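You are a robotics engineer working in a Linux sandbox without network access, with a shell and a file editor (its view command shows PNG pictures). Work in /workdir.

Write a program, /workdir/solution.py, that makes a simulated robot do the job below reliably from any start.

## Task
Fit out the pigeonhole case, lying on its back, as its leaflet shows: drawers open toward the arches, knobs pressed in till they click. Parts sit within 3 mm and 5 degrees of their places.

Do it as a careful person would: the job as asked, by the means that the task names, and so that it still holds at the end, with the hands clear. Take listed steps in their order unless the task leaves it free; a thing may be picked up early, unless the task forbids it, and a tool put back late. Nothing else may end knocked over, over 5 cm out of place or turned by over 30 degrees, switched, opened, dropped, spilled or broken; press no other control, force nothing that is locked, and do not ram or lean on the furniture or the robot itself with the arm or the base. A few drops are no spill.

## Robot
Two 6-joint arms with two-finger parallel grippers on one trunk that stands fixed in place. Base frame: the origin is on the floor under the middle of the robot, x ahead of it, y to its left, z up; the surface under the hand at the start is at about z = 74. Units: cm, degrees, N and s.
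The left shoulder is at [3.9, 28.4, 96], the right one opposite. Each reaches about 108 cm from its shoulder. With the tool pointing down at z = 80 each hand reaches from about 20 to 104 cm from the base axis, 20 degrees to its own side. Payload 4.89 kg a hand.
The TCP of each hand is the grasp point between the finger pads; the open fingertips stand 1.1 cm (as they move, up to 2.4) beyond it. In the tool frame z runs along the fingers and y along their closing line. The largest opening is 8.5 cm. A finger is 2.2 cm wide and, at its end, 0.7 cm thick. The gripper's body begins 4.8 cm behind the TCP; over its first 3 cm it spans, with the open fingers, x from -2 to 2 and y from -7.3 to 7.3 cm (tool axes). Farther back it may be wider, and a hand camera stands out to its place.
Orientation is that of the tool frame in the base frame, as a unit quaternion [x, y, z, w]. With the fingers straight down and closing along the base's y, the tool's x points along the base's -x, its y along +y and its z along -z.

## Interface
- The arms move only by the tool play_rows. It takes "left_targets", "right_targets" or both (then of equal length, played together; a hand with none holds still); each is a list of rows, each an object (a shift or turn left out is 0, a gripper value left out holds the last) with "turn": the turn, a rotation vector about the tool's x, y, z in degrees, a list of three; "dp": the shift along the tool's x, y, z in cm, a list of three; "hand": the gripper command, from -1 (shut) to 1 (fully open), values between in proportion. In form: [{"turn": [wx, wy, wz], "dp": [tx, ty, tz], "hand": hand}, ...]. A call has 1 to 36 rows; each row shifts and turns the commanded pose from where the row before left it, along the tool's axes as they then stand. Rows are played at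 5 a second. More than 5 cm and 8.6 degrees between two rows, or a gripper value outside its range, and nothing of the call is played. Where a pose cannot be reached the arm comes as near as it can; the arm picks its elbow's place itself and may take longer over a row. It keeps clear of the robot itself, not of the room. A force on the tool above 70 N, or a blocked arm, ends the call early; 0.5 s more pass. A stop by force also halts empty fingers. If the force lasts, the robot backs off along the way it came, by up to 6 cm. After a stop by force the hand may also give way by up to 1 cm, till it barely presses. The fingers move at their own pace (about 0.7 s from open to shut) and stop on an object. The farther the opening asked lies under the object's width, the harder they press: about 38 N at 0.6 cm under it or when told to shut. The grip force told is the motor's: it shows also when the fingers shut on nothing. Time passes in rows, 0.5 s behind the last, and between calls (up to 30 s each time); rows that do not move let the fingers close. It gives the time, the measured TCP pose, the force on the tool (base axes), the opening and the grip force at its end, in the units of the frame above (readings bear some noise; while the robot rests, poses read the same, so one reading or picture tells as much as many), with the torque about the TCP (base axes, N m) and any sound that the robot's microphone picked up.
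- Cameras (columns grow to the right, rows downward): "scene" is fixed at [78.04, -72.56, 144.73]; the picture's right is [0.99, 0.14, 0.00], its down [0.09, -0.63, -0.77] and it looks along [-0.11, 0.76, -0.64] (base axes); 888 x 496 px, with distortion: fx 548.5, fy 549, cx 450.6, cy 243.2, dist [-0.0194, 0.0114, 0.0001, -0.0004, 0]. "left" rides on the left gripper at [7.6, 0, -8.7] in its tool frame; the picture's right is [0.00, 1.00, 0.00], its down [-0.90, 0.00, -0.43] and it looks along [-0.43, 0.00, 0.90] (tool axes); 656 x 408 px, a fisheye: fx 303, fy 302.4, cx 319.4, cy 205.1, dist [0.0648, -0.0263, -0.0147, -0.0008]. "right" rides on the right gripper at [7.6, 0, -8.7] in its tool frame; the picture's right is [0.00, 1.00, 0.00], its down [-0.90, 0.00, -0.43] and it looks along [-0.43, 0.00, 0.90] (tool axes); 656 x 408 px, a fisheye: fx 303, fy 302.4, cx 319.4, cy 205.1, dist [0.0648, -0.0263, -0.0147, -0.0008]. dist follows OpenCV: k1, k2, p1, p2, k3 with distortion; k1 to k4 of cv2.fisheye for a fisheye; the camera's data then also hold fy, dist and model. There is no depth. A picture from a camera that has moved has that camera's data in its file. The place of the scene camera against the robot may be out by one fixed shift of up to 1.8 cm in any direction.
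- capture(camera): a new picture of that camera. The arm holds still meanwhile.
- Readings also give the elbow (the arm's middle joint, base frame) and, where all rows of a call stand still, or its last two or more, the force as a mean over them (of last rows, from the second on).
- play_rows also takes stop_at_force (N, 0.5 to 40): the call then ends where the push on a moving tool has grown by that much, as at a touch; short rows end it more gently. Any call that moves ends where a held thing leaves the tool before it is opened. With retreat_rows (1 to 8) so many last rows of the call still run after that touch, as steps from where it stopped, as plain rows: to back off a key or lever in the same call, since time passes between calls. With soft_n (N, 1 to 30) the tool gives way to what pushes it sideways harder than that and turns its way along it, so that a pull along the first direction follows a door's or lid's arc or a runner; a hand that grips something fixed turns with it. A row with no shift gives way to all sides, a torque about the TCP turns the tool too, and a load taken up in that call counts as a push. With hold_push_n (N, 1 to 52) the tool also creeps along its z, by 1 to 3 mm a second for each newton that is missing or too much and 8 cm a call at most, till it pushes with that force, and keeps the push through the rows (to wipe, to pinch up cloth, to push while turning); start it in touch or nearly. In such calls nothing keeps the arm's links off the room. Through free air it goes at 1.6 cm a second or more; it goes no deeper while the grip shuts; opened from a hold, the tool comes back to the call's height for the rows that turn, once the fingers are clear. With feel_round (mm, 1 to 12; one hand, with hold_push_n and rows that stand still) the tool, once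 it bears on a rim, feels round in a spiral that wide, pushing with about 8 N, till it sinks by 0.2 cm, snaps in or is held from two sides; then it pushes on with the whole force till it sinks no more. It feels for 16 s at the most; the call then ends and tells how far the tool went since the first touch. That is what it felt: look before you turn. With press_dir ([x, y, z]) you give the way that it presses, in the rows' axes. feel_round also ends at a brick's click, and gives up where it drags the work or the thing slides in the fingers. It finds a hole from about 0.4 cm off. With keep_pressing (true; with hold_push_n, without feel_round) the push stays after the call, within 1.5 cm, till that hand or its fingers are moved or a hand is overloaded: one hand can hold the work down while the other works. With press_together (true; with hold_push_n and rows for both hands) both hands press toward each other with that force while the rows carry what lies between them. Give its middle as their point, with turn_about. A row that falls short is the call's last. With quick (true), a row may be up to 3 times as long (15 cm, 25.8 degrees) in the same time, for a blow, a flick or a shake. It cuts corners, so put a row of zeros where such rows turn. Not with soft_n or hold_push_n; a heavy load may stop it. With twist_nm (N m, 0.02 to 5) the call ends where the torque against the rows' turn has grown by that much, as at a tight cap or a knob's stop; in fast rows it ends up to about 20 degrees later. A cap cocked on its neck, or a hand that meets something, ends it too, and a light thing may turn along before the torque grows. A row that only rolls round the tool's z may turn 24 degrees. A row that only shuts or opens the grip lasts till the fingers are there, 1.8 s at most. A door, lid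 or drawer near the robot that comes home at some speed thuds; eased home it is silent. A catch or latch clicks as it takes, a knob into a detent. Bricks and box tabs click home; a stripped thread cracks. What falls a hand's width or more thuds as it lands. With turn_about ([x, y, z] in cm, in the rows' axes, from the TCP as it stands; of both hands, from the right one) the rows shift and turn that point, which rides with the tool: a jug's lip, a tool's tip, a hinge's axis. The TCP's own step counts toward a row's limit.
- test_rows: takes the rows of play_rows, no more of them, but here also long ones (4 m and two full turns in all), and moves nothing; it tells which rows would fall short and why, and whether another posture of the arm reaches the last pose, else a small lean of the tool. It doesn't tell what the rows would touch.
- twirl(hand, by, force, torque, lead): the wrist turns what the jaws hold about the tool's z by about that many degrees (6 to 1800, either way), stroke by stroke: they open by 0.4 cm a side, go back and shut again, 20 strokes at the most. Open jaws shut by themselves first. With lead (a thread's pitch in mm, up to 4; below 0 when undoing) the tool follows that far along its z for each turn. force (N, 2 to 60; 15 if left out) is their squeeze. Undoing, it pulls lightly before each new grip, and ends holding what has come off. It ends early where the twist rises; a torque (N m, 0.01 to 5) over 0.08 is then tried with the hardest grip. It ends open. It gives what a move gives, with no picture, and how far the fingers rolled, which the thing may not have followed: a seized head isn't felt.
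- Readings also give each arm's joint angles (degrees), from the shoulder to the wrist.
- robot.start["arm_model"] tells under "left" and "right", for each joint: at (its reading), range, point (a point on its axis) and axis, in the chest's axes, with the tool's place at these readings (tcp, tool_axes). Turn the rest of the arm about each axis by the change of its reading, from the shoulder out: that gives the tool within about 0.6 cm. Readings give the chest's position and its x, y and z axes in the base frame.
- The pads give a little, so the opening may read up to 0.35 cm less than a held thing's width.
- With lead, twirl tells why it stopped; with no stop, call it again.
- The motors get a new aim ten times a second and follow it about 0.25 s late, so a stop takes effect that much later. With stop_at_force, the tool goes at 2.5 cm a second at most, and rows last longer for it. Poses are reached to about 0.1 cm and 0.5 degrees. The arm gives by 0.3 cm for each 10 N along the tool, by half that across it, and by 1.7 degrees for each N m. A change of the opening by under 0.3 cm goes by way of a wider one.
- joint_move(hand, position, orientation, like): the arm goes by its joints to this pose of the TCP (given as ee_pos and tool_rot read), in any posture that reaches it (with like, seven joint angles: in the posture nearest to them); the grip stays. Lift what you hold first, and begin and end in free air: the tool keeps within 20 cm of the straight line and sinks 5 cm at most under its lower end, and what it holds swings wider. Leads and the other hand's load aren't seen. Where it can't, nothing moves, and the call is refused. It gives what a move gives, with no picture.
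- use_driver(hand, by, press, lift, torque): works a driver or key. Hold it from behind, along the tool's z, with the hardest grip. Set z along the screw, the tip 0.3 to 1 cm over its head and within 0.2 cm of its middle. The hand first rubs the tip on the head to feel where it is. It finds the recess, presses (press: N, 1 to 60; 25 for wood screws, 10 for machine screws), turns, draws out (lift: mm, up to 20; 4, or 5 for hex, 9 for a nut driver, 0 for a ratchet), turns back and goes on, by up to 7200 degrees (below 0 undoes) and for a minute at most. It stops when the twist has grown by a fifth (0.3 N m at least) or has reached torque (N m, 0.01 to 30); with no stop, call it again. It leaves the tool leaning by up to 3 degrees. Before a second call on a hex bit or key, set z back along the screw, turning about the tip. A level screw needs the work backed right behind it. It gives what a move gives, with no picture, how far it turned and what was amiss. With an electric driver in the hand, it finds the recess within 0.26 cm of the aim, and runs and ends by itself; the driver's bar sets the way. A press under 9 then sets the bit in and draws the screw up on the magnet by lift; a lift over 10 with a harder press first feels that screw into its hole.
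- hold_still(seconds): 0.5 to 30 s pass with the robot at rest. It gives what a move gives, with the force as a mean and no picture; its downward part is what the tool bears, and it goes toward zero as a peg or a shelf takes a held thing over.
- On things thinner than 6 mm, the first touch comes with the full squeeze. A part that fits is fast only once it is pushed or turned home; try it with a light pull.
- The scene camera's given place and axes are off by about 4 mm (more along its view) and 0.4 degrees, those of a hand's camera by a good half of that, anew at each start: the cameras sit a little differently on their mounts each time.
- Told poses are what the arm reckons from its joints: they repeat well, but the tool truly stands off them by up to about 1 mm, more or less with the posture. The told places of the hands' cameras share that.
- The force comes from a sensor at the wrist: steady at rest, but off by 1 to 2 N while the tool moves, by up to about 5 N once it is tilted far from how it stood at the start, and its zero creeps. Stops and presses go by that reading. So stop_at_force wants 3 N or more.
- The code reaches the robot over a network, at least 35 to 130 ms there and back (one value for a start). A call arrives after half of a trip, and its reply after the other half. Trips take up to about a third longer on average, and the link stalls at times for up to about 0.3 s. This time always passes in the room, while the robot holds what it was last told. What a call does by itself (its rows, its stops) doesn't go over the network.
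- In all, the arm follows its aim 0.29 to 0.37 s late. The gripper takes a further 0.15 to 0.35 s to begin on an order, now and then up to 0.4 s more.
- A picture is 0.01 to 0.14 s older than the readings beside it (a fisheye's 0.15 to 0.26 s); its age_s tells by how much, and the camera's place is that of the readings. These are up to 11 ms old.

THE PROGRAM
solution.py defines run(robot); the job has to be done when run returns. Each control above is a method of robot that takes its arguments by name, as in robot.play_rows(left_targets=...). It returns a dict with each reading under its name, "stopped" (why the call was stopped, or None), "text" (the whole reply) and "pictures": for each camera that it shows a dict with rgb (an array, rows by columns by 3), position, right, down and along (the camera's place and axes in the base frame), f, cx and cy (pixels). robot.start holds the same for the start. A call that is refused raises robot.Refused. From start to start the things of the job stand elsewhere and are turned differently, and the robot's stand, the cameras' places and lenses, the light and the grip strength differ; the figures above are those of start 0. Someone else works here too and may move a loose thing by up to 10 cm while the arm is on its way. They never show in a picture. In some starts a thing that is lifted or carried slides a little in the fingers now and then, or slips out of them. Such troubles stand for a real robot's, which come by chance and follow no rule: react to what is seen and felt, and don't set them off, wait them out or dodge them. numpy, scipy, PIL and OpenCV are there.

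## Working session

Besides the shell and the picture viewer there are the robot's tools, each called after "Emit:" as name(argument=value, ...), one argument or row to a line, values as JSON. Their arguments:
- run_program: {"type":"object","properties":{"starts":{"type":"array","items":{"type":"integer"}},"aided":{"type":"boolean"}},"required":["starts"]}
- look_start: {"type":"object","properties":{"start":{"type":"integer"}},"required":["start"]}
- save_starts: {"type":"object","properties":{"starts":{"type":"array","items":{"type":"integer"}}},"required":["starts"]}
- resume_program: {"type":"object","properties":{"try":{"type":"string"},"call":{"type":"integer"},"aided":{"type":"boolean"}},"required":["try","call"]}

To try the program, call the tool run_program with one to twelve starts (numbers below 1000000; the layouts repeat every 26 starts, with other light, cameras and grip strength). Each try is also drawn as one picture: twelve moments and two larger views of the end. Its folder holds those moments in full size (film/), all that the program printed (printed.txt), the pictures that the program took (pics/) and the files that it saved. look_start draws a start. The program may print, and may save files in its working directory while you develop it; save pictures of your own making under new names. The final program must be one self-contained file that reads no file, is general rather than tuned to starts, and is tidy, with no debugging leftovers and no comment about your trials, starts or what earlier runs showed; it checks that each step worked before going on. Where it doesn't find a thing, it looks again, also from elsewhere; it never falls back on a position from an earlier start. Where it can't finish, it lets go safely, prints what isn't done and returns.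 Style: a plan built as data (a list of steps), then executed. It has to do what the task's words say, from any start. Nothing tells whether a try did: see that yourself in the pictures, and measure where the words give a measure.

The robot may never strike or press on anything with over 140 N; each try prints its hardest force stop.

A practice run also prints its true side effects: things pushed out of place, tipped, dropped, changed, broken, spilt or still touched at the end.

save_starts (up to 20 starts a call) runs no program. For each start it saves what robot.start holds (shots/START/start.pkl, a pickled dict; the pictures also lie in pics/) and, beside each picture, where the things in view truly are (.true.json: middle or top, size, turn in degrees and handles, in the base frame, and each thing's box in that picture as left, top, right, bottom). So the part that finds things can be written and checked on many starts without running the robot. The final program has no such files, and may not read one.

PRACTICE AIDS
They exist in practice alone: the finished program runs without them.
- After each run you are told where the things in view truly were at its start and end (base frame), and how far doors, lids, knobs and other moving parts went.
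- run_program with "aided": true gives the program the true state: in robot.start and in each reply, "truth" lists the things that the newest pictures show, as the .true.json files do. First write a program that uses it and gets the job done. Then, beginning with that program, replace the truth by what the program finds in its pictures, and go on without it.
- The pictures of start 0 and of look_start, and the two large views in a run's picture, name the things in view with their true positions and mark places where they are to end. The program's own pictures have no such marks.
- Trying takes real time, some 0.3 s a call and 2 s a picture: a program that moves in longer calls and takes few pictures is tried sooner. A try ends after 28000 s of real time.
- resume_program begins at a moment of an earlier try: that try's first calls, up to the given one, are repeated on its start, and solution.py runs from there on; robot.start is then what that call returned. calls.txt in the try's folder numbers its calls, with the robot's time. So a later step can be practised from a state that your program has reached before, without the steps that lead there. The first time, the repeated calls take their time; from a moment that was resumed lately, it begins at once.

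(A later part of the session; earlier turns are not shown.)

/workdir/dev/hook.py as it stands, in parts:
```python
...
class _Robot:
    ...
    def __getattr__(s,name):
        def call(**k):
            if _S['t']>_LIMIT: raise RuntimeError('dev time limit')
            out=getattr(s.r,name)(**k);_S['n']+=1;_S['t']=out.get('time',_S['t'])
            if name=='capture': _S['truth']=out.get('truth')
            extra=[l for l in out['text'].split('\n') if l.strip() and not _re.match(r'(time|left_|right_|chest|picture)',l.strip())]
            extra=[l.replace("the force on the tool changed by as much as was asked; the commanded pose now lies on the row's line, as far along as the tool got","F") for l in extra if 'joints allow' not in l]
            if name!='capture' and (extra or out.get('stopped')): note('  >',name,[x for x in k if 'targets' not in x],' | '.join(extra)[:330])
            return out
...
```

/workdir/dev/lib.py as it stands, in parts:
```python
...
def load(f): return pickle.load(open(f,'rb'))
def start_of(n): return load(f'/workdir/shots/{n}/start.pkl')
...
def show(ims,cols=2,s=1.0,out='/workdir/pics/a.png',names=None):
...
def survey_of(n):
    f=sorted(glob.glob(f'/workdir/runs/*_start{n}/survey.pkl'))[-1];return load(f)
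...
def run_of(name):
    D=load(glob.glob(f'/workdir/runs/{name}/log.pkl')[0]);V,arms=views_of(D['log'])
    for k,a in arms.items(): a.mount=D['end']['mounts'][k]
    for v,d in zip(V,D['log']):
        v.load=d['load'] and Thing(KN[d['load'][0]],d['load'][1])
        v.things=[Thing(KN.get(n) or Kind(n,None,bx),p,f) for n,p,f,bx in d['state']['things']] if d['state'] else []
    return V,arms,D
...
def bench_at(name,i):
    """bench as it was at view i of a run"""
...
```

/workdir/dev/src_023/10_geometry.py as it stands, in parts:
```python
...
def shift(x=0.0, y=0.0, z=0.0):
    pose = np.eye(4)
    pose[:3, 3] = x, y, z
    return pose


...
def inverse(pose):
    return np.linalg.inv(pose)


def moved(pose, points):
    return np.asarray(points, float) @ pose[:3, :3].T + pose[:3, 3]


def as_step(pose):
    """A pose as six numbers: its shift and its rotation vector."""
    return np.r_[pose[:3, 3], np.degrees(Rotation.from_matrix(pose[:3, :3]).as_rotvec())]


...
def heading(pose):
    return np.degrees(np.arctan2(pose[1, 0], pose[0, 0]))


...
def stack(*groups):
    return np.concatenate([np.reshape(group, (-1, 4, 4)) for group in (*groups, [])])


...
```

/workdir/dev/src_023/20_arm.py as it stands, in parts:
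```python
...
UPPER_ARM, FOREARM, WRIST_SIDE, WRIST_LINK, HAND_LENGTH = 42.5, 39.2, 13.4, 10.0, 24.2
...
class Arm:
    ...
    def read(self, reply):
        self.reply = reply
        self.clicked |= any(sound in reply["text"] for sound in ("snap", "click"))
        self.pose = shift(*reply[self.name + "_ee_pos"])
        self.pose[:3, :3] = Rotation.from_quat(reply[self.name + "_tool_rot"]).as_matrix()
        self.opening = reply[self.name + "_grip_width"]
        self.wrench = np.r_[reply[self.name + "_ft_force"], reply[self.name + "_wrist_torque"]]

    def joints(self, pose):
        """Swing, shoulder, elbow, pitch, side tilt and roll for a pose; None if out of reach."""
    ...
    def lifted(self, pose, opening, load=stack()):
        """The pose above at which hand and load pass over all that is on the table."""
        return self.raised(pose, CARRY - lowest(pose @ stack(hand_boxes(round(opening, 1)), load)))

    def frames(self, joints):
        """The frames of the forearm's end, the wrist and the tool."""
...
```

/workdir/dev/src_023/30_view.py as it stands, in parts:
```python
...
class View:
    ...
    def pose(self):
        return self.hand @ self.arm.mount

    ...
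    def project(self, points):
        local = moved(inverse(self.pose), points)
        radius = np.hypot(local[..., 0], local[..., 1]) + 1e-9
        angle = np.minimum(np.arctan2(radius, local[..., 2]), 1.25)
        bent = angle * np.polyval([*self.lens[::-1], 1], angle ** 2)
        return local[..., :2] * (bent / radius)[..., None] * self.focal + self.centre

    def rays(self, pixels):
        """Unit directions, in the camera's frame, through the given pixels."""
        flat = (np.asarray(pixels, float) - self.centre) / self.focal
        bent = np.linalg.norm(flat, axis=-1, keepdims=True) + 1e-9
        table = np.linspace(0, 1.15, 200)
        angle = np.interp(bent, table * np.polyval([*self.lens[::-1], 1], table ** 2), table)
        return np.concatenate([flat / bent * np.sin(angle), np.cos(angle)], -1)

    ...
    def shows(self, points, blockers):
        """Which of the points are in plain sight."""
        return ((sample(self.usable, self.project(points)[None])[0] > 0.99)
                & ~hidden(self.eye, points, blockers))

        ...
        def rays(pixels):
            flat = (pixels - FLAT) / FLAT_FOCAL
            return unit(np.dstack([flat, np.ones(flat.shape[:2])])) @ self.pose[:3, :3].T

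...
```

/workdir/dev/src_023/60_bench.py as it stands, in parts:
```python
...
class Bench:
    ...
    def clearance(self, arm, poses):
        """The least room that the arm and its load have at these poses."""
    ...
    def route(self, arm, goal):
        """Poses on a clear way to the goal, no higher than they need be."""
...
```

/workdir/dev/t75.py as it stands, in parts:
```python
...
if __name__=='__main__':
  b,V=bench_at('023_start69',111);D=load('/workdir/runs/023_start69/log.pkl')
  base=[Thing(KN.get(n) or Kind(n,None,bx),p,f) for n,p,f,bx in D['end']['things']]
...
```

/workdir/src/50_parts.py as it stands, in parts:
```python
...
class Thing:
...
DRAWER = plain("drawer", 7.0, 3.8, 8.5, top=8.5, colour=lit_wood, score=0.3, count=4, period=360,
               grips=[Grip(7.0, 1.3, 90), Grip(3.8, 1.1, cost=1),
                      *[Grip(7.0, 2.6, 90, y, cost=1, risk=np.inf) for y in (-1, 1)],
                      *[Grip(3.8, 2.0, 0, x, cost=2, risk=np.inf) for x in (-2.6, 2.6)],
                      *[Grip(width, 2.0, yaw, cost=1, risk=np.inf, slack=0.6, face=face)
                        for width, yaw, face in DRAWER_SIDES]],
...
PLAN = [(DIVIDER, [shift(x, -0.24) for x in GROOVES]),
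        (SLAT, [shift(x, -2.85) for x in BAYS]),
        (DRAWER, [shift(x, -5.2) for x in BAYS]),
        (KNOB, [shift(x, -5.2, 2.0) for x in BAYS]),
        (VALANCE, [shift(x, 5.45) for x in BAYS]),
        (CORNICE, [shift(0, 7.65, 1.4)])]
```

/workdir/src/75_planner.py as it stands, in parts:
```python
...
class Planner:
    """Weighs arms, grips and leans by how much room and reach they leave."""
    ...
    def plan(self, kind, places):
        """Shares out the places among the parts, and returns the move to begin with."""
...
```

```bash
cd /workdir && for a in "0 68 72" "2 26 37" "3 74 76" "5 29 31" "5 60 62" "7 23 25" "1 53 56" "0 75 83" "10 36 39"; do set -- $a; echo "== $a"; awk -v a=$2 -v b=$3 '{v=substr($3,2)+0; if(v>=a&&v<=b)print}' runs/024_start$1/notes.txt | grep -v -E "feel|pick|shut|cand" | cut -c1-400; done; cat runs/024_start2/printed.txt | head
```

```text
== 0 68 72
720s c358 v68 rummage [1.70 1.69 1.69] [110.62 -15.27 75.87] 90.88
720s c358 v68 move drawer True right [104.53 -21.20 76.00] 89.12 G(7.0,1.3,90,0.0,0.0) False 39.13 50.00 5.00
763s c376 v71   > play_rows [] the right forearm leant on something, up to 70 N | hardest press of base, trunk or arm so far: 62 N | stops so far: 1 | stopped in row 31 (right hand): the arm was blocked (forearm on something outside); the commanded pose is now the measured one
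763s c376 v71 trouble the right hand did not get where it was sent
763s c376 v71 recover drawer True right [104.49 -21.23 75.83] 89.12 G(7.0,1.3,90,0.0,0.0) False 39.13 50.00 5.00
764s c377 v71   > play_rows [] hardest press of base, trunk or arm so far: 62 N | stops so far: 1
768s c378 v71   > play_rows [] hardest press of base, trunk or arm so far: 62 N | stops so far: 1
773s c379 v71   > play_rows ['stop_at_force'] hardest press of base, trunk or arm so far: 62 N | stops so far: 1
774s c380 v71   > play_rows [] hardest press of base, trunk or arm so far: 62 N | stops so far: 1
777s c381 v71   > play_rows ['stop_at_force'] hardest press of base, trunk or arm so far: 62 N | stops so far: 1
778s c382 v71   > play_rows [] hardest press of base, trunk or arm so far: 62 N | stops so far: 1
779s c383 v71   > play_rows [] hardest press of base, trunk or arm so far: 62 N | stops so far: 1
780s c384 v71   > play_rows [] hardest press of base, trunk or arm so far: 62 N | stops so far: 1
780s c385 v71   > play_rows [] hardest press of base, trunk or arm so far: 62 N | stops so far: 1
782s c386 v71   > play_rows [] hardest press of base, trunk or arm so far: 62 N | stops so far: 1
783s c387 v71   > hold_still ['seconds'] hardest press of base, trunk or arm so far: 62 N | stops so far: 1
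784s c388 v71   > play_rows [] hardest press of base, trunk or arm so far: 62 N | stops so far: 1
785s c389 v71   > play_rows [] hardest press of base, trunk or arm so far: 62 N | stops so far: 1
787s c390 v71   > play_rows [] hardest press of base, trunk or arm so far: 62 N | stops so far: 1
788s c391 v71   > play_rows [] hardest press of base, trunk or arm so far: 62 N | stops so far: 1
789s c392 v71   > play_rows [] hardest press of base, trunk or arm so far: 62 N | stops so far: 1
791s c393 v71   > play_rows [] hardest press of base, trunk or arm so far: 62 N | stops so far: 1
792s c394 v71   > play_rows [] hardest press of base, trunk or arm so far: 62 N | stops so far: 1
793s c395 v71   > play_rows [] hardest press of base, trunk or arm so far: 62 N | stops so far: 1
795s c396 v71   > play_rows [] hardest press of base, trunk or arm so far: 62 N | stops so far: 1
796s c397 v71   > play_rows [] hardest press of base, trunk or arm so far: 62 N | stops so far: 1
802s c398 v71   > play_rows [] hardest press of base, trunk or arm so far: 62 N | stops so far: 1
808s c399 v71   > play_rows [] hardest press of base, trunk or arm so far: 62 N | stops so far: 1
809s c400 v71   > hold_still ['seconds'] hardest press of base, trunk or arm so far: 62 N | stops so far: 1
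813s c402 v72   > play_rows [] hardest press of base, trunk or arm so far: 62 N | stops so far: 1
814s c403 v72   > hold_still ['seconds'] hardest press of base, trunk or arm so far: 62 N | stops so far: 1
== 2 26 37
157s c84 v26 rack divider 0.54 [0.85 0.93 0.82] [48.92 44.17 74.00]
157s c84 v26 rack slat 0.60 [0.86 0.86 0.82 0.80] [87.81 5.85 74.00]
157s c84 v26 ROUND drawer [(90, 0)]
157s c84 v26 lay drawer True right [35.00 26.75 82.50] 0.00 G(7.0,1.3,90,0.0,0.0) False 35.00 55.00 8.40
219s c101 v29   > play_rows [] the right forearm leant on something, up to 24 N | stops so far: 1 | stopped in row 33 (right hand): the arm was blocked; the commanded pose is now the measured one
219s c101 v29 trouble the right hand did not get where it was sent
220s c102 v29   > play_rows [] stops so far: 1
228s c103 v29   > play_rows [] stops so far: 1
229s c104 v29   > play_rows [] stops so far: 1
235s c105 v29   > play_rows ['stop_at_force'] the right forearm leant on something, up to 62 N | hardest press of base, trunk or arm so far: 53 N | stops so far: 2 | stopped in row 23 (right hand): the arm was blocked; the commanded pose is now the measured one
236s c106 v29   > play_rows [] the right forearm leant on something, up to 44 N | hardest press of base, trunk or arm so far: 53 N | stops so far: 2
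239s c107 v29   > play_rows ['stop_at_force'] the right forearm leant on something, up to 82 N | hardest press of base, trunk or arm so far: 81 N | stops so far: 3 | stopped in row 12 (right hand): the arm was blocked (forearm on something outside); the commanded pose is now the measured one
240s c108 v29   > play_rows [] the right forearm leant on something, up to 20 N | hardest press of base, trunk or arm so far: 81 N | stops so far: 3
241s c109 v29   > play_rows [] the right forearm leant on something, up to 14 N | hardest press of base, trunk or arm so far: 81 N | stops so far: 3
242s c110 v29   > play_rows [] hardest press of base, trunk or arm so far: 81 N | stops so far: 3
248s c111 v29   > play_rows [] hardest press of base, trunk or arm so far: 81 N | stops so far: 3
254s c112 v29   > play_rows [] hardest press of base, trunk or arm so far: 81 N | stops so far: 3
255s c113 v29   > hold_still ['seconds'] hardest press of base, trunk or arm so far: 81 N | stops so far: 3
259s c115 v30   > play_rows [] hardest press of base, trunk or arm so far: 81 N | stops so far: 3
260s c116 v30   > hold_still ['seconds'] hardest press of base, trunk or arm so far: 81 N | stops so far: 3
264s c118 v31   > play_rows [] hardest press of base, trunk or arm so far: 81 N | stops so far: 3
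265s c119 v31   > hold_still ['seconds'] hardest press of base, trunk or arm so far: 81 N | stops so far: 3
269s c121 v32   > play_rows [] hardest press of base, trunk or arm so far: 81 N | stops so far: 3
270s c122 v32   > hold_still ['seconds'] hardest press of base, trunk or arm so far: 81 N | stops so far: 3
270s c123 v33 RESULT [0, 0, 0, 0]
270s c123 v33 ROUND valance [(90, 0)]
270s c123 v33 lay valance True right [64.19 7.86 74.90] 0.00 G(7.7,0.5,90,-0.9,0.0) False 30.00 60.00 7.80
278s c124 v33   > play_rows [] hardest press of base, trunk or arm so far: 81 N | stops so far: 3
284s c125 v33   > play_rows [] hardest press of base, trunk or arm so far: 81 N | stops so far: 3
285s c126 v33   > play_rows [] hardest press of base, trunk or arm so far: 81 N | stops so far: 3
286s c127 v33   > hold_still ['seconds'] hardest press of base, trunk or arm so far: 81 N | stops so far: 3
293s c129 v34   > play_rows ['stop_at_force'] hardest press of base, trunk or arm so far: 81 N | stops so far: 3
294s c130 v34   > hold_still ['seconds'] hardest press of base, trunk or arm so far: 81 N | stops so far: 3
295s c132 v35   > play_rows [] hardest press of base, trunk or arm so far: 81 N | stops so far: 3
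296s c133 v35   > play_rows [] hardest press of base, trunk or arm so far: 81 N | stops so far: 3
297s c134 v35   > play_rows [] hardest press of base, trunk or arm so far: 81 N | stops so far: 3
298s c135 v35   > play_rows [] hardest press of base, trunk or arm so far: 81 N | stops so far: 3
299s c136 v35   > play_rows [] hardest press of base, trunk or arm so far: 81 N | stops so far: 3
301s c137 v35   > play_rows [] hardest press of base, trunk or arm so far: 81 N | stops so far: 3
302s c138 v35   > hold_still ['seconds'] hardest press of base, trunk or arm so far: 81 N | stops so far: 3
305s c140 v36   > play_rows [] hardest press of base, trunk or arm so far: 81 N | stops so far: 3 | stopped in row 13 (right hand): the held thing left the tool; the commanded pose is now the measured one
305s c140 v36 trouble the valance is not in the fingers
307s c141 v36   > play_rows [] hardest press of base, trunk or arm so far: 81 N | stops so far: 3
308s c142 v36   > play_rows [] hardest press of base, trunk or arm so far: 81 N | stops so far: 3
315s c143 v36   > play_rows [] hardest press of base, trunk or arm so far: 81 N | stops so far: 3
320s c144 v36   > play_rows [] hardest press of base, trunk or arm so far: 81 N | stops so far: 3
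321s c145 v36   > hold_still ['seconds'] hardest press of base, trunk or arm so far: 81 N | stops so far: 3
326s c147 v37   > play_rows [] hardest press of base, trunk or arm so far: 81 N | stops so far: 3
327s c148 v37   > hold_still ['seconds'] hardest press of base, trunk or arm so far: 81 N | stops so far: 3
== 3 74 76
774s c358 v75   > play_rows [] the right forearm leant on something, up to 78 N | hardest press of base, trunk or arm so far: 77 N | stops so far: 1 | stopped in row 9 (right hand): the arm was blocked (forearm on something outside); the commanded pose is now the measured one
774s c358 v75 trouble the right hand did not get where it was sent
775s c359 v75   > play_rows [] hardest press of base, trunk or arm so far: 77 N | stops so far: 1
783s c360 v75   > play_rows [] hardest press of base, trunk or arm so far: 77 N | stops so far: 1
786s c361 v75   > play_rows [] hardest press of base, trunk or arm so far: 77 N | stops so far: 1
791s c362 v75   > play_rows ['stop_at_force'] hardest press of base, trunk or arm so far: 77 N | stops so far: 1
792s c363 v75   > play_rows [] hardest press of base, trunk or arm so far: 77 N | stops so far: 1
795s c364 v75   > play_rows ['stop_at_force'] hardest press of base, trunk or arm so far: 77 N | stops so far: 1
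796s c365 v75   > play_rows [] hardest press of base, trunk or arm so far: 77 N | stops so far: 1
797s c366 v75   > hold_still ['seconds'] hardest press of base, trunk or arm so far: 77 N | stops so far: 1
798s c367 v75   > play_rows [] hardest press of base, trunk or arm so far: 77 N | stops so far: 1
800s c368 v75   > play_rows [] hardest press of base, trunk or arm so far: 77 N | stops so far: 1
801s c369 v75   > play_rows [] hardest press of base, trunk or arm so far: 77 N | stops so far: 1
802s c370 v75   > play_rows [] hardest press of base, trunk or arm so far: 77 N | stops so far: 1
804s c371 v75   > play_rows [] hardest press of base, trunk or arm so far: 77 N | stops so far: 1
805s c372 v75   > play_rows [] hardest press of base, trunk or arm so far: 77 N | stops so far: 1
807s c373 v75   > play_rows [] hardest press of base, trunk or arm so far: 77 N | stops so far: 1
808s c374 v75   > play_rows [] hardest press of base, trunk or arm so far: 77 N | stops so far: 1
810s c375 v75   > play_rows [] hardest press of base, trunk or arm so far: 77 N | stops so far: 1
811s c376 v75   > play_rows [] hardest press of base, trunk or arm so far: 77 N | stops so far: 1
812s c377 v75   > play_rows [] hardest press of base, trunk or arm so far: 77 N | stops so far: 1
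814s c378 v75   > play_rows [] hardest press of base, trunk or arm so far: 77 N | stops so far: 1
820s c379 v75   > play_rows [] hardest press of base, trunk or arm so far: 77 N | stops so far: 1
826s c380 v75   > play_rows [] hardest press of base, trunk or arm so far: 77 N | stops so far: 1
828s c381 v75   > hold_still ['seconds'] hardest press of base, trunk or arm so far: 77 N | stops so far: 1
832s c383 v76   > play_rows [] hardest press of base, trunk or arm so far: 77 N | stops so far: 1
833s c384 v76   > hold_still ['seconds'] hardest press of base, trunk or arm so far: 77 N | stops so far: 1
== 5 29 31
220s c100 v30   > play_rows [] the right forearm leant on something, up to 72 N | hardest press of base, trunk or arm so far: 65 N | stops so far: 1 | stopped in row 11 (right hand): the arm was blocked (forearm on something outside); the commanded pose is now the measured one
220s c100 v30 trouble the right hand did not get where it was sent
221s c101 v30   > play_rows [] hardest press of base, trunk or arm so far: 65 N | stops so far: 1
229s c102 v30   > play_rows [] hardest press of base, trunk or arm so far: 65 N | stops so far: 1
231s c103 v30   > play_rows [] hardest press of base, trunk or arm so far: 65 N | stops so far: 1
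237s c104 v30   > play_rows ['stop_at_force'] hardest press of base, trunk or arm so far: 65 N | stops so far: 1
238s c105 v30   > play_rows [] hardest press of base, trunk or arm so far: 65 N | stops so far: 1
240s c106 v30   > play_rows ['stop_at_force'] hardest press of base, trunk or arm so far: 65 N | stops so far: 1
241s c107 v30   > play_rows [] hardest press of base, trunk or arm so far: 65 N | stops so far: 1
242s c108 v30   > play_rows [] hardest press of base, trunk or arm so far: 65 N | stops so far: 1
243s c109 v30   > play_rows [] hardest press of base, trunk or arm so far: 65 N | stops so far: 1
244s c110 v30   > play_rows [] hardest press of base, trunk or arm so far: 65 N | stops so far: 1
245s c111 v30   > play_rows [] hardest press of base, trunk or arm so far: 65 N | stops so far: 1
246s c112 v30   > hold_still ['seconds'] hardest press of base, trunk or arm so far: 65 N | stops so far: 1
248s c113 v30   > play_rows [] hardest press of base, trunk or arm so far: 65 N | stops so far: 1
249s c114 v30   > play_rows [] hardest press of base, trunk or arm so far: 65 N | stops so far: 1
250s c115 v30   > play_rows [] hardest press of base, trunk or arm so far: 65 N | stops so far: 1
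252s c116 v30   > play_rows [] hardest press of base, trunk or arm so far: 65 N | stops so far: 1
253s c117 v30   > play_rows [] hardest press of base, trunk or arm so far: 65 N | stops so far: 1
254s c118 v30   > play_rows [] hardest press of base, trunk or arm so far: 65 N | stops so far: 1
256s c119 v30   > play_rows [] hardest press of base, trunk or arm so far: 65 N | stops so far: 1
257s c120 v30   > play_rows [] hardest press of base, trunk or arm so far: 65 N | stops so far: 1
258s c121 v30   > play_rows [] hardest press of base, trunk or arm so far: 65 N | stops so far: 1
260s c122 v30   > play_rows [] hardest press of base, trunk or arm so far: 65 N | stops so far: 1
261s c123 v30   > play_rows [] hardest press of base, trunk or arm so far: 65 N | stops so far: 1
267s c124 v30   > play_rows [] hardest press of base, trunk or arm so far: 65 N | stops so far: 1
273s c125 v30   > play_rows [] hardest press of base, trunk or arm so far: 65 N | stops so far: 1
274s c126 v30   > hold_still ['seconds'] hardest press of base, trunk or arm so far: 65 N | stops so far: 1
278s c128 v31   > play_rows [] hardest press of base, trunk or arm so far: 65 N | stops so far: 1
279s c129 v31   > hold_still ['seconds'] hardest press of base, trunk or arm so far: 65 N | stops so far: 1
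== 5 60 62
607s c278 v60   > play_rows [] hardest press of base, trunk or arm so far: 65 N | stops so far: 1
608s c279 v60   > play_rows [] hardest press of base, trunk or arm so far: 65 N | stops so far: 1
608s c280 v60   > play_rows [] hardest press of base, trunk or arm so far: 65 N | stops so far: 1
609s c281 v60   > play_rows [] hardest press of base, trunk or arm so far: 65 N | stops so far: 1
610s c282 v60   > play_rows [] hardest press of base, trunk or arm so far: 65 N | stops so far: 1
612s c283 v60   > play_rows [] hardest press of base, trunk or arm so far: 65 N | stops so far: 1
614s c284 v60   > hold_still ['seconds'] hardest press of base, trunk or arm so far: 65 N | stops so far: 1
617s c286 v61   > play_rows [] hardest press of base, trunk or arm so far: 65 N | stops so far: 1
625s c287 v61   > play_rows [] the right forearm leant on something, up to 21 N | hardest press of base, trunk or arm so far: 65 N | stops so far: 2 | stopped in row 36 (right hand): the arm was blocked (forearm on something outside); the commanded pose is now the measured one
625s c287 v61 trouble the right hand did not get where it was sent
626s c288 v61   > play_rows [] the right forearm leant on something, up to 8 N | hardest press of base, trunk or arm so far: 65 N | stops so far: 2
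634s c289 v61   > play_rows [] the right forearm leant on something, up to 8 N | hardest press of base, trunk or arm so far: 65 N | stops so far: 2
638s c290 v61   > play_rows ['stop_at_force'] the right forearm leant on something, up to 76 N | hardest press of base, trunk or arm so far: 71 N | stops so far: 3 | stopped in row 13 (right hand): the arm was blocked (forearm on something outside); the commanded pose is now the measured one
639s c291 v61   > play_rows [] hardest press of base, trunk or arm so far: 71 N | stops so far: 3
644s c292 v61   > play_rows ['stop_at_force'] the right forearm leant on something, up to 73 N | hardest press of base, trunk or arm so far: 72 N | stops so far: 4 | stopped in row 22 (right hand): the arm was blocked (forearm on something outside); the commanded pose is now the measured one
645s c293 v61   > play_rows [] the right forearm leant on something, up to 14 N | hardest press of base, trunk or arm so far: 72 N | stops so far: 4
646s c294 v61   > play_rows [] the right forearm leant on something, up to 13 N | hardest press of base, trunk or arm so far: 72 N | stops so far: 4
647s c295 v61   > play_rows [] hardest press of base, trunk or arm so far: 72 N | stops so far: 4
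652s c296 v61   > play_rows [] hardest press of base, trunk or arm so far: 72 N | stops so far: 4
658s c297 v61   > play_rows [] hardest press of base, trunk or arm so far: 72 N | stops so far: 4
659s c298 v61   > hold_still ['seconds'] hardest press of base, trunk or arm so far: 72 N | stops so far: 4
664s c300 v62   > play_rows [] hardest press of base, trunk or arm so far: 72 N | stops so far: 4
665s c301 v62   > hold_still ['seconds'] hardest press of base, trunk or arm so far: 72 N | stops so far: 4
== 7 23 25
170s c81 v24 trouble no clear way for the right hand
== 1 53 56
541s c248 v53 move valance True left [55.60 -4.55 75.27] 90.00 G(7.7,0.5,90,0.9,0.0) False 60.00 30.00 7.80
580s c262 v55   > play_rows [] stopped in row 1 (left hand): the held thing left the tool; the commanded pose is now the measured one
580s c262 v55 trouble the valance is not in the fingers
580s c262 v55 recover valance True left [55.48 -4.68 75.21] 90.00 G(7.7,0.5,90,0.9,0.0) False 60.00 30.00 7.80
== 0 75 83
824s c410 v75 RESULT [0, 0, 0, 0]
824s c410 v75 ROUND valance [(-90, 0)]
824s c410 v75 lay valance True left [46.76 13.73 74.90] 0.00 G(7.7,0.5,90,0.9,0.0) False 35.00 55.00 8.91
833s c411 v75   > play_rows [] hardest press of base, trunk or arm so far: 62 N | stops so far: 1
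834s c412 v75   > play_rows [] hardest press of base, trunk or arm so far: 62 N | stops so far: 1
835s c413 v75   > hold_still ['seconds'] hardest press of base, trunk or arm so far: 62 N | stops so far: 1
842s c415 v76   > play_rows ['stop_at_force'] hardest press of base, trunk or arm so far: 62 N | stops so far: 1
843s c416 v76   > hold_still ['seconds'] hardest press of base, trunk or arm so far: 62 N | stops so far: 1
844s c418 v77   > play_rows [] hardest press of base, trunk or arm so far: 62 N | stops so far: 1
845s c419 v77   > play_rows [] hardest press of base, trunk or arm so far: 62 N | stops so far: 1
846s c420 v77   > play_rows [] hardest press of base, trunk or arm so far: 62 N | stops so far: 1
847s c421 v77   > play_rows [] hardest press of base, trunk or arm so far: 62 N | stops so far: 1
848s c422 v77   > play_rows [] hardest press of base, trunk or arm so far: 62 N | stops so far: 1
850s c423 v77   > play_rows [] hardest press of base, trunk or arm so far: 62 N | stops so far: 1
851s c424 v77   > hold_still ['seconds'] hardest press of base, trunk or arm so far: 62 N | stops so far: 1
854s c426 v78   > play_rows [] hardest press of base, trunk or arm so far: 62 N | stops so far: 1
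862s c427 v78   > play_rows [] hardest press of base, trunk or arm so far: 62 N | stops so far: 1
868s c428 v78   > play_rows ['stop_at_force'] hardest press of base, trunk or arm so far: 62 N | stops so far: 1
869s c429 v78   > play_rows [] hardest press of base, trunk or arm so far: 62 N | stops so far: 1
871s c430 v78   > play_rows ['stop_at_force'] hardest press of base, trunk or arm so far: 62 N | stops so far: 1
872s c431 v78   > play_rows [] hardest press of base, trunk or arm so far: 62 N | stops so far: 1
873s c432 v78   > play_rows [] hardest press of base, trunk or arm so far: 62 N | stops so far: 1
874s c433 v78   > hold_still ['seconds'] hardest press of base, trunk or arm so far: 62 N | stops so far: 1
876s c434 v78   > play_rows [] hardest press of base, trunk or arm so far: 62 N | stops so far: 1
877s c435 v78   > play_rows [] hardest press of base, trunk or arm so far: 62 N | stops so far: 1
878s c436 v78   > play_rows [] hardest press of base, trunk or arm so far: 62 N | stops so far: 1
880s c437 v78   > play_rows [] hardest press of base, trunk or arm so far: 62 N | stops so far: 1
881s c438 v78   > play_rows [] hardest press of base, trunk or arm so far: 62 N | stops so far: 1
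882s c439 v78   > play_rows [] hardest press of base, trunk or arm so far: 62 N | stops so far: 1
884s c440 v78   > play_rows [] hardest press of base, trunk or arm so far: 62 N | stops so far: 1
885s c441 v78   > play_rows [] hardest press of base, trunk or arm so far: 62 N | stops so far: 1
887s c442 v78   > play_rows [] hardest press of base, trunk or arm so far: 62 N | stops so far: 1
888s c443 v78   > play_rows [] hardest press of base, trunk or arm so far: 62 N | stops so far: 1
889s c444 v78   > play_rows [] hardest press of base, trunk or arm so far: 62 N | stops so far: 1
891s c445 v78   > play_rows [] hardest press of base, trunk or arm so far: 62 N | stops so far: 1
898s c446 v78   > play_rows [] hardest press of base, trunk or arm so far: 62 N | stops so far: 1
904s c447 v78   > play_rows [] hardest press of base, trunk or arm so far: 62 N | stops so far: 1
905s c448 v78   > hold_still ['seconds'] hardest press of base, trunk or arm so far: 62 N | stops so far: 1
910s c450 v79   > play_rows [] hardest press of base, trunk or arm so far: 62 N | stops so far: 1
911s c451 v79   > hold_still ['seconds'] hardest press of base, trunk or arm so far: 62 N | stops so far: 1
914s c453 v80   > play_rows [] hardest press of base, trunk or arm so far: 62 N | stops so far: 1
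915s c454 v80   > hold_still ['seconds'] hardest press of base, trunk or arm so far: 62 N | stops so far: 1
922s c456 v81   > play_rows [] hardest press of base, trunk or arm so far: 62 N | stops so far: 1
924s c457 v81   > hold_still ['seconds'] hardest press of base, trunk or arm so far: 62 N | stops so far: 1
924s c458 v82 RESULT [0, 0, 0, 89]
934s c459 v82   > play_rows [] hardest press of base, trunk or arm so far: 62 N | stops so far: 1
935s c460 v82   > play_rows [] hardest press of base, trunk or arm so far: 62 N | stops so far: 1
941s c461 v82   > play_rows [] hardest press of base, trunk or arm so far: 62 N | stops so far: 1
941s c461 v82 END
== 10 36 39
306s c151 v38   > play_rows [] heard: thud | stopped in row 8 (right hand): the held thing left the tool; the commanded pose is now the measured one
306s c151 v38 trouble the right hand did not get where it was sent
```

```bash
cd /workdir && export OMP_NUM_THREADS=1 && sed -i "s/ if 'joints allow' not in l\]/ if 'joints allow' not in l and not _re.match('hardest press|stops so far',l)]/" dev/hook.py; grep -l -E "leant on|arm was blocked|hardest press" runs/*/notes.txt; python - <<'E'
exec(open('/workdir/dev/lib.py').read())
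ims=[];names=[]
for n in (0,2,6,7):
    s=start_of(n);ims.append(s['pictures']['scene']['rgb']);names.append(n)
show(ims,2,0.75,names=names)
for n in range(25):
    try: D=survey_of(n);print(n,D['table'][:2,3],round(heading(D['table'])),D['length'],end=' | ')
    except Exception as e: pass
E
```

```text
runs/022_start33/notes.txt
runs/024_start0/notes.txt
runs/024_start2/notes.txt
runs/024_start3/notes.txt
runs/024_start5/notes.txt
0 [18.38 22.63] -45 122.0 | 1 [25.46 15.56] -45 122.0 | 2 [20.67 31.48] -44 123.0 | 3 [18.85 13.77] -44 122.0 | 4 [25.46 15.56] -45 116.0 | 5 [19.09 14.85] -45 120.0 | 6 [ 34. -11.] -90 111.0 | 7 [24.  4.] -90 111.0 | 8 [20.86 25.34] -45 122 | 9 [21.92 26.16] -45 122.0 | 10 [24.  9.] -90 111.0 | 11 [21.21 12.73] -45 122.0 | 12 [21.92 19.09] -45 121.0 | 13 [27.87  7.49] -89 111.0 | 14 [24.8  17.22] -46 123 | 15 [21.05 11.54] -45 124 | 16 [20.96 25.  ] -45 121 | 17 [17.74 21.68] -45 125 | 18 [17.21  8.28] -45 124 | 19 [21.85  6.02] -46 125 | 20 [20.89 25.86] -45 123 | 21 [21.37 26.21] -45 121 | 22 [21.02 12.49] -46 123 | 23 [21.25 20.75] -46 127 | 24 [21.75  4.27] -45 123 | 
```

View /workdir/pics/a.png

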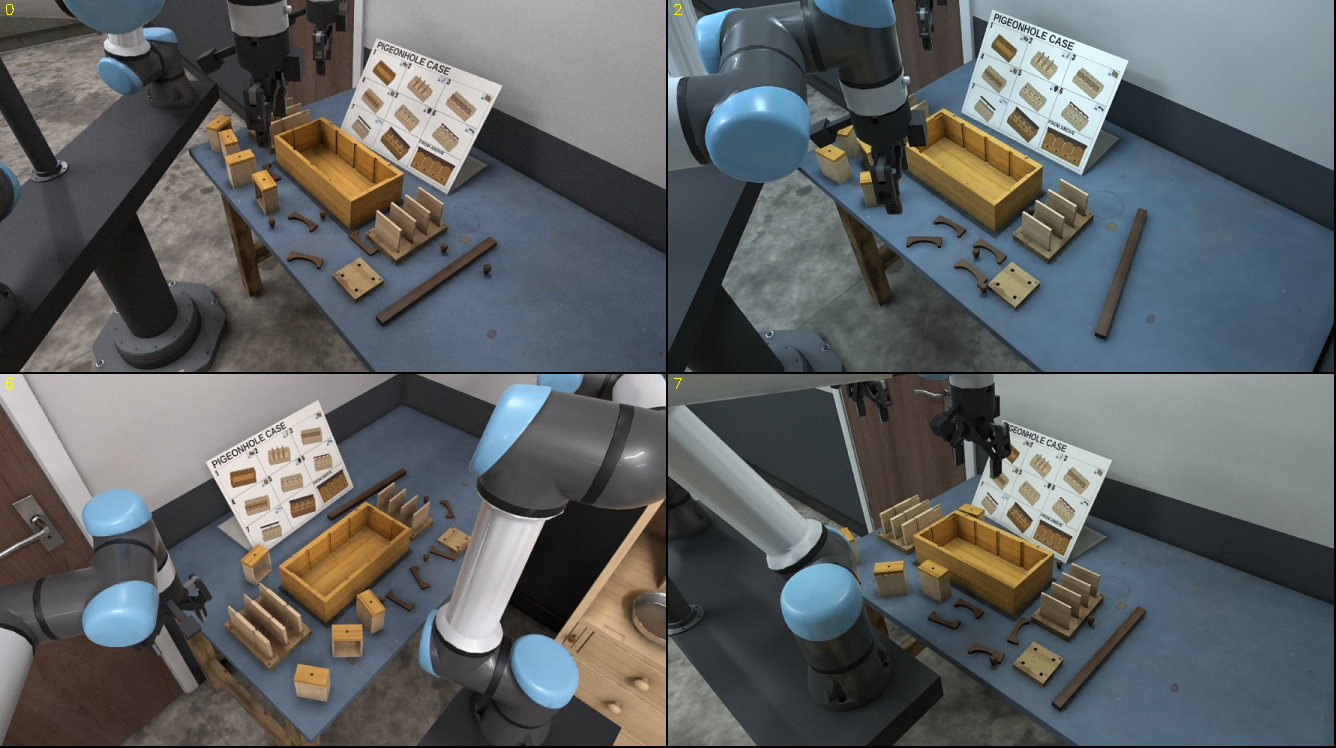

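```bash
cd /workdir && grep -E "leant on|arm was blocked" runs/022_start33/notes.txt | cut -c1-260; sed -n '97,103p' runs/024_start2/calls.txt | cut -c1-300; python - <<'E'
import json
for n in (0,2,6,7):
    t=json.load(open(f'/workdir/shots/{n}/pics/000_scene.true.json'));print(n,[k for k in t],{x['name'] for x in t['things']})
E
```

```text
2001s c1307 v168   > play_rows [] the right wrist leant on something, up to 52 N | hardest press of base, trunk or arm so far: 33 N | stops so far: 1 | stopped in row 14 (right hand): the arm was blocked (hand on something outside); the commanded pose is now t
2066s c1323 v168   > play_rows ['stop_at_force'] the right wrist leant on something, up to 17 N | hardest press of base, trunk or arm so far: 33 N | stops so far: 1 | stopped in row 17 (right hand): F
97 207.4 s play_rows
98 208.5 s hold_still
99 208.5 s capture
100 212.1 s play_rows
101 219.2 s play_rows
102 220.0 s play_rows
103 228.5 s play_rows
0 ['time_s', 'things'] {'arched valance', 'shelf slat', 'pigeonhole case', 'stamp drawer', 'grooved divider'}
2 ['time_s', 'things'] {'arched valance', 'shelf slat', 'pigeonhole case', 'stamp drawer', 'grooved divider'}
6 ['time_s', 'things'] {'arched valance', 'shelf slat', 'pigeonhole case', 'stamp drawer', 'grooved divider'}
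7 ['time_s', 'things'] {'arched valance', 'shelf slat', 'pigeonhole case', 'stamp drawer', 'grooved divider'}
```

```bash
cd /workdir && export OMP_NUM_THREADS=1 && cat > dev/t76.py <<'E'
exec(open('/workdir/dev/lib.py').read())
ims=[];names=[]
for name in ('023_start69','023_start59'):
    V,arms,D=run_of(name);T=D['end']['table']
    p=moved(T,(100,-25,15));sc=[]
    for i,v in enumerate(V[:60]):
        u=v.project(p);sc.append(np.linalg.norm((u-(328,150))/(1.6,1))+1000*(not v.shows(p[None],stack())[0]))
    for i in np.argsort(sc)[:3]:
        v=V[i];im=v.rgb.copy()
        for x in range(0,140,10):
            for y in (0,):
                q=moved(T,(x,y,0));u=v.project(q)
                if v.shows(q[None],stack())[0]: cv2.putText(im,str(x),tuple(np.int32(u)),0,.35,(255,255,0));cv2.circle(im,tuple(np.int32(u)),2,(255,0,0),-1)
        ims.append(im);names.append(f'{name} {i}')
    print(name,D['end']['length'],moved(inverse(T),[(6,-42,96),(6,42,96),(0,0,96)]))
show(ims,2,1.0,names=names)
E
python dev/t76.py
```

```text
023_start69 120 [[ 36.81 -53.21  22.  ]
 [-22.58   6.18  22.  ]
 [  2.87 -27.76  22.  ]]
023_start59 111 [[ 45.98 -16.95  22.  ]
 [-38.01 -18.41  22.  ]
 [  4.09 -23.68  22.  ]]
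```

View /workdir/pics/a.png

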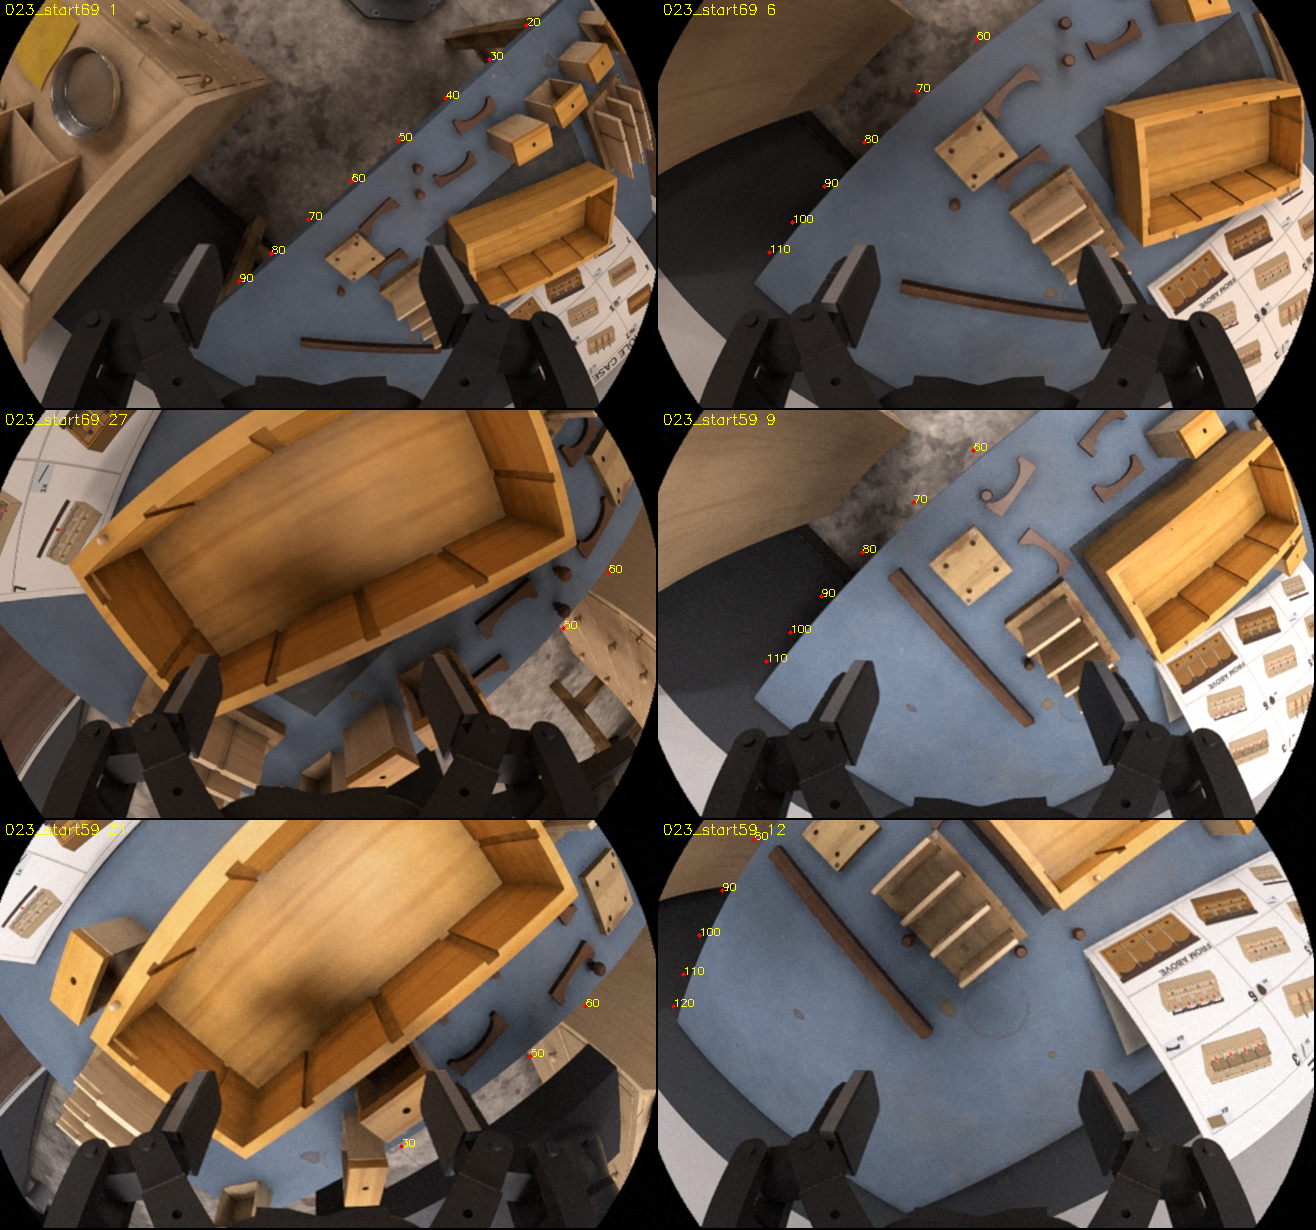

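```bash
cd /workdir && export OMP_NUM_THREADS=1 && cat > dev/t77.py <<'E'
exec(open('/workdir/dev/lib.py').read())
def ray(v,u): return v.eye, v.pose[:3,:3]@v.rays(np.array(u,float))
def hit(v,T,u,axis,val):
    e,d=ray(v,u);Ti=inverse(T);e=moved(Ti,e);d=Ti[:3,:3]@d
    return e+d*(val-e[axis])/d[axis]
V,arms,D=run_of('023_start69');T=D['end']['table'];v=V[1]
a=hit(v,T,(272,82),2,-74);b=hit(v,T,(192,175),2,-74);print(a,b)
for u in ((195,97),(180,100),(120,165),(60,250),(25,310),(25,360)): print(u,hit(v,T,u,1,a[1]))
V,arms,D=run_of('023_start59');T=D['end']['table'];v=V[9]
print(hit(v,T,(908-658,425-410),2,-74),hit(v,T,(808-658,527-410),2,-74))
V,arms,D=run_of('023_start69');T=D['end']['table'];v=V[6]
print(hit(v,T,(905-658,12),2,-74),hit(v,T,(808-658,112),2,-74))
E
python dev/t77.py; python - <<'E'
exec(open('/workdir/dev/lib.py').read())
ims=[];names=[]
for n,c in ((25,'scene'),(18,'right'),(24,'right'),(19,'right')):
    try: s=start_of(n);ims.append(s['pictures'][c]['rgb']);names.append(n)
    except Exception as e: print(e)
show(ims,2,0.9,names=names)
E
```

```text
[ 67.79 -25.8  -74.  ] [121.43 -25.81 -74.  ]
(195, 97) [ 64.88 -25.8    6.65]
(180, 100) [ 64.6  -25.8   11.75]
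(120, 165) [ 72.92 -25.8   17.59]
(60, 250) [ 83.67 -25.8   24.05]
(25, 310) [ 90.86 -25.8   30.35]
(25, 360) [114.22 -25.8   29.93]
[ 67.68 -28.35 -74.  ] [123.85 -29.35 -74.  ]
[ 68.07 -30.68 -74.  ] [122.84 -31.84 -74.  ]
```

View /workdir/pics/a.png

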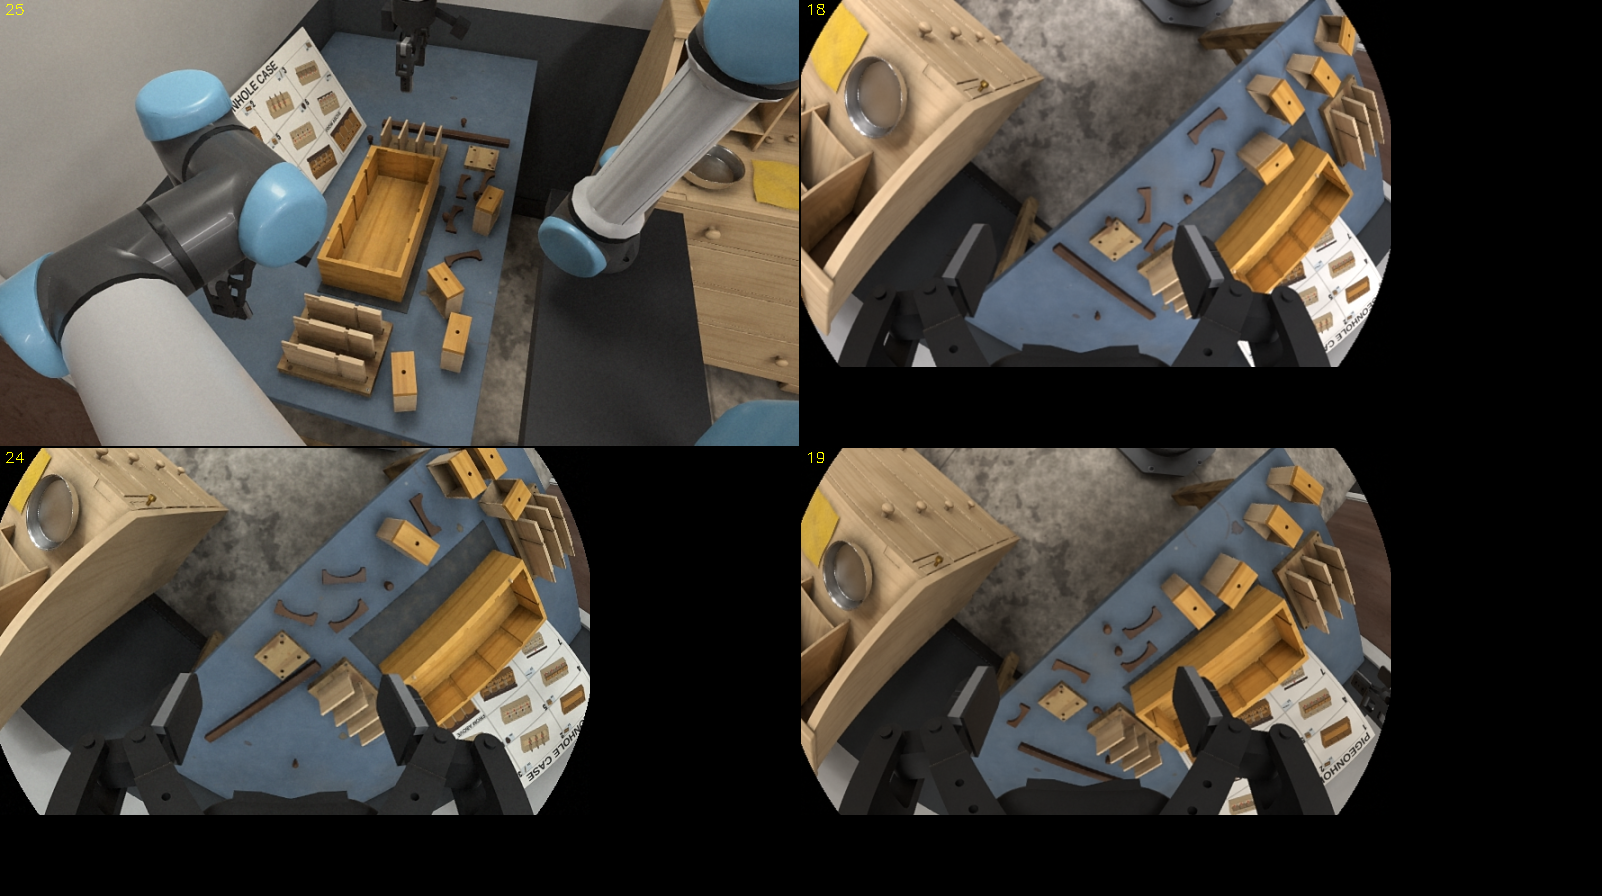

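```bash
cd /workdir && export OMP_NUM_THREADS=1 && cat > dev/t78.py <<'E'
exec(open('/workdir/dev/lib.py').read())
def note(*a): pass
b,V=bench_at('022_start33',168);v=V[168];arm=v.arm
for i in range(156,169): print(i,V[i].hand[:3,3],arm.joints(V[i].hand),as_step(V[i].load.pose))
arm.pose=v.hand;print(arm.lifted(v.hand,v.opening,v.load.boxes)[:3,3])
b,V=bench_at('024_start0',69);P=Planner(b);m=P.plan(DRAWER,PLAN[2][1]);arm=m.arm;print(m.cost,m.goal[:3,3])
v=V[71];b.things=[t for t in b.things if t is not m.part];arm.load=Thing(DRAWER,inverse(m.hold));arm.opening=7.05
arm.pose=arm.lifted(v.hand,8.4,arm.load.boxes);arm.rest
goal=arm.lifted(shift(z=1.5)@m.goal@m.hold,8.4,arm.load.boxes);way=b.route(arm,goal);Ti=inverse(b.table)
for k in range(0,len(way),3):
    f,w,t=arm.frames(arm.joints(way[k]));print(k,moved(Ti,way[k][:3,3]),'fore',moved(Ti,f[:3,3]),'elbow',moved(Ti@f,(0,0,-FOREARM)),arm.joints(way[k]).round(),round(b.clearance(arm,[way[k]]),1))
E
python dev/t78.py
```

```text
156 [ 55.73 -40.76  86.83] [-11.31  26.36  96.69  29.62  95.77 -10.26] [  -0.45   -0.      1.23 -110.18  110.18  -29.9 ]
157 [ 55.66 -40.79  86.69] [-11.2   26.47  96.8   29.71  96.09 -10.18] [  -0.45   -0.      1.23 -110.25  110.25  -29.8 ]
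158 [ 55.72 -40.77  86.6 ] [-11.17  26.73  96.56  29.94  96.08 -10.01] [  -0.45   -0.      1.22 -110.04  110.04  -30.09]
159 [ 55.97 -40.75  86.57] [-10.04  31.74  89.82  37.79  98.21 -10.51] [  -0.43    0.01    1.24 -104.97  104.97  -36.8 ]
160 [ 55.97 -40.78  86.66] [-11.27  31.6   89.78  38.06  95.77  -7.1 ] [  -0.41    0.02    1.24 -105.04  105.04  -36.71]
161 [ 56.12 -40.78  86.55] [-10.63  31.94  89.47  37.99  97.01  -9.19] [  -0.41    0.02    1.22 -105.12  105.12  -36.62]
162 [ 55.74 -40.78  86.65] [-10.62  31.64  89.88  38.33  97.19  -8.85] [  -0.41    0.03    1.22 -104.89  104.89  -36.9 ]
163 [ 55.91 -40.99  86.55] [-10.85  31.75  89.81  38.08  97.16  -9.35] [  -0.42    0.04    1.18 -105.    105.    -36.76]
164 [ 56.01 -40.6   86.57] [-10.52  31.95  89.46  38.27  96.86  -8.38] [  -0.41    0.04    1.21 -105.05  105.05  -36.7 ]
165 [ 55.94 -40.75  86.53] [-10.59  31.96  89.55  38.35  97.1   -8.61] [  -0.41    0.05    1.21 -104.8   104.8   -37.02]
166 [ 56.13 -40.76  86.53] [-10.09  33.8   87.1   40.93  98.07  -9.4 ] [  -0.39    0.05    1.21 -103.22  103.22  -38.95]
167 [ 55.79 -40.82  86.57] [-11.14  33.23  87.89  40.98  96.23  -6.73] [  -0.38    0.05    1.2  -103.27  103.27  -38.9 ]
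168 [ 56.08 -40.84  86.54] [-11.32  33.5   87.44  40.89  95.76  -6.97] [  -0.39    0.05    1.19 -103.4   103.4   -38.73]
[ 31.09 -41.42  89.07]
5.002883877889374 [ 95.69 -46.42  82.5 ]
0 [92.   30.34 17.23] fore [94.89 -0.7  31.  ] elbow [ 66.99 -27.3   38.1 ] [ -2.  68.  33. -30.  63. 141.] 4.6
3 [91.93 30.27 24.  ] fore [94.82 -0.77 37.77] elbow [ 66.48 -27.79  39.71] [ -2.  65.  27. -30.  63. 141.] 6.0
6 [93.29 28.79 23.97] fore [95.84 -2.54 37.64] elbow [ 66.87 -28.78  40.54] [ -4.  64.  30. -29.  62. 127.] 6.0
9 [94.7  27.09 23.94] fore [96.88 -4.54 37.48] elbow [ 67.24 -29.88  41.45] [ -5.  63.  33. -29.  60. 111.] 6.0
12 [96.23 25.06 23.92] fore [97.94 -6.91 37.28] elbow [ 67.6  -31.18  42.48] [ -7.  61.  36. -29.  59.  93.] 6.0
15 [97.83 22.66 23.89] fore [98.98 -9.69 37.05] elbow [ 67.92 -32.68  43.64] [ -9.  59.  40. -28.  57.  72.] 6.0
18 [99.39 19.97 23.88] fore [ 99.88 -12.79  36.78] elbow [ 68.15 -34.33  44.89] [-12.  57.  45. -28.  55.  50.] 6.0
21 [100.77  17.15  23.88] fore [100.57 -16.02  36.49] elbow [ 68.26 -36.02  46.13] [-14.  55.  49. -27.  53.  27.] 5.0
24 [101.9   14.39  23.9 ] fore [100.98 -19.14  36.19] elbow [ 68.25 -37.64  47.29] [-17.  53.  53. -26.  51.   5.] 4.1
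27 [102.74  11.88  23.92] fore [101.16 -21.95  35.92] elbow [ 68.15 -39.08  48.31] [-19.  52.  57. -26.  49. -15.] 3.8
30 [103.35   9.69  23.95] fore [101.16 -24.4   35.68] elbow [ 67.98 -40.31  49.18] [-20.  50.  60. -26.  47. -32.] 3.9
33 [103.78   7.78  23.98] fore [101.05 -26.52  35.46] elbow [ 67.78 -41.37  49.92] [-22.  49.  63. -25.  46. -47.] 4.3
36 [104.01   6.59  23.05] fore [100.93 -27.83  34.37] elbow [ 67.88 -41.92  50.05] [-23.  49.  65. -25.  45. -56.] 3.8
```

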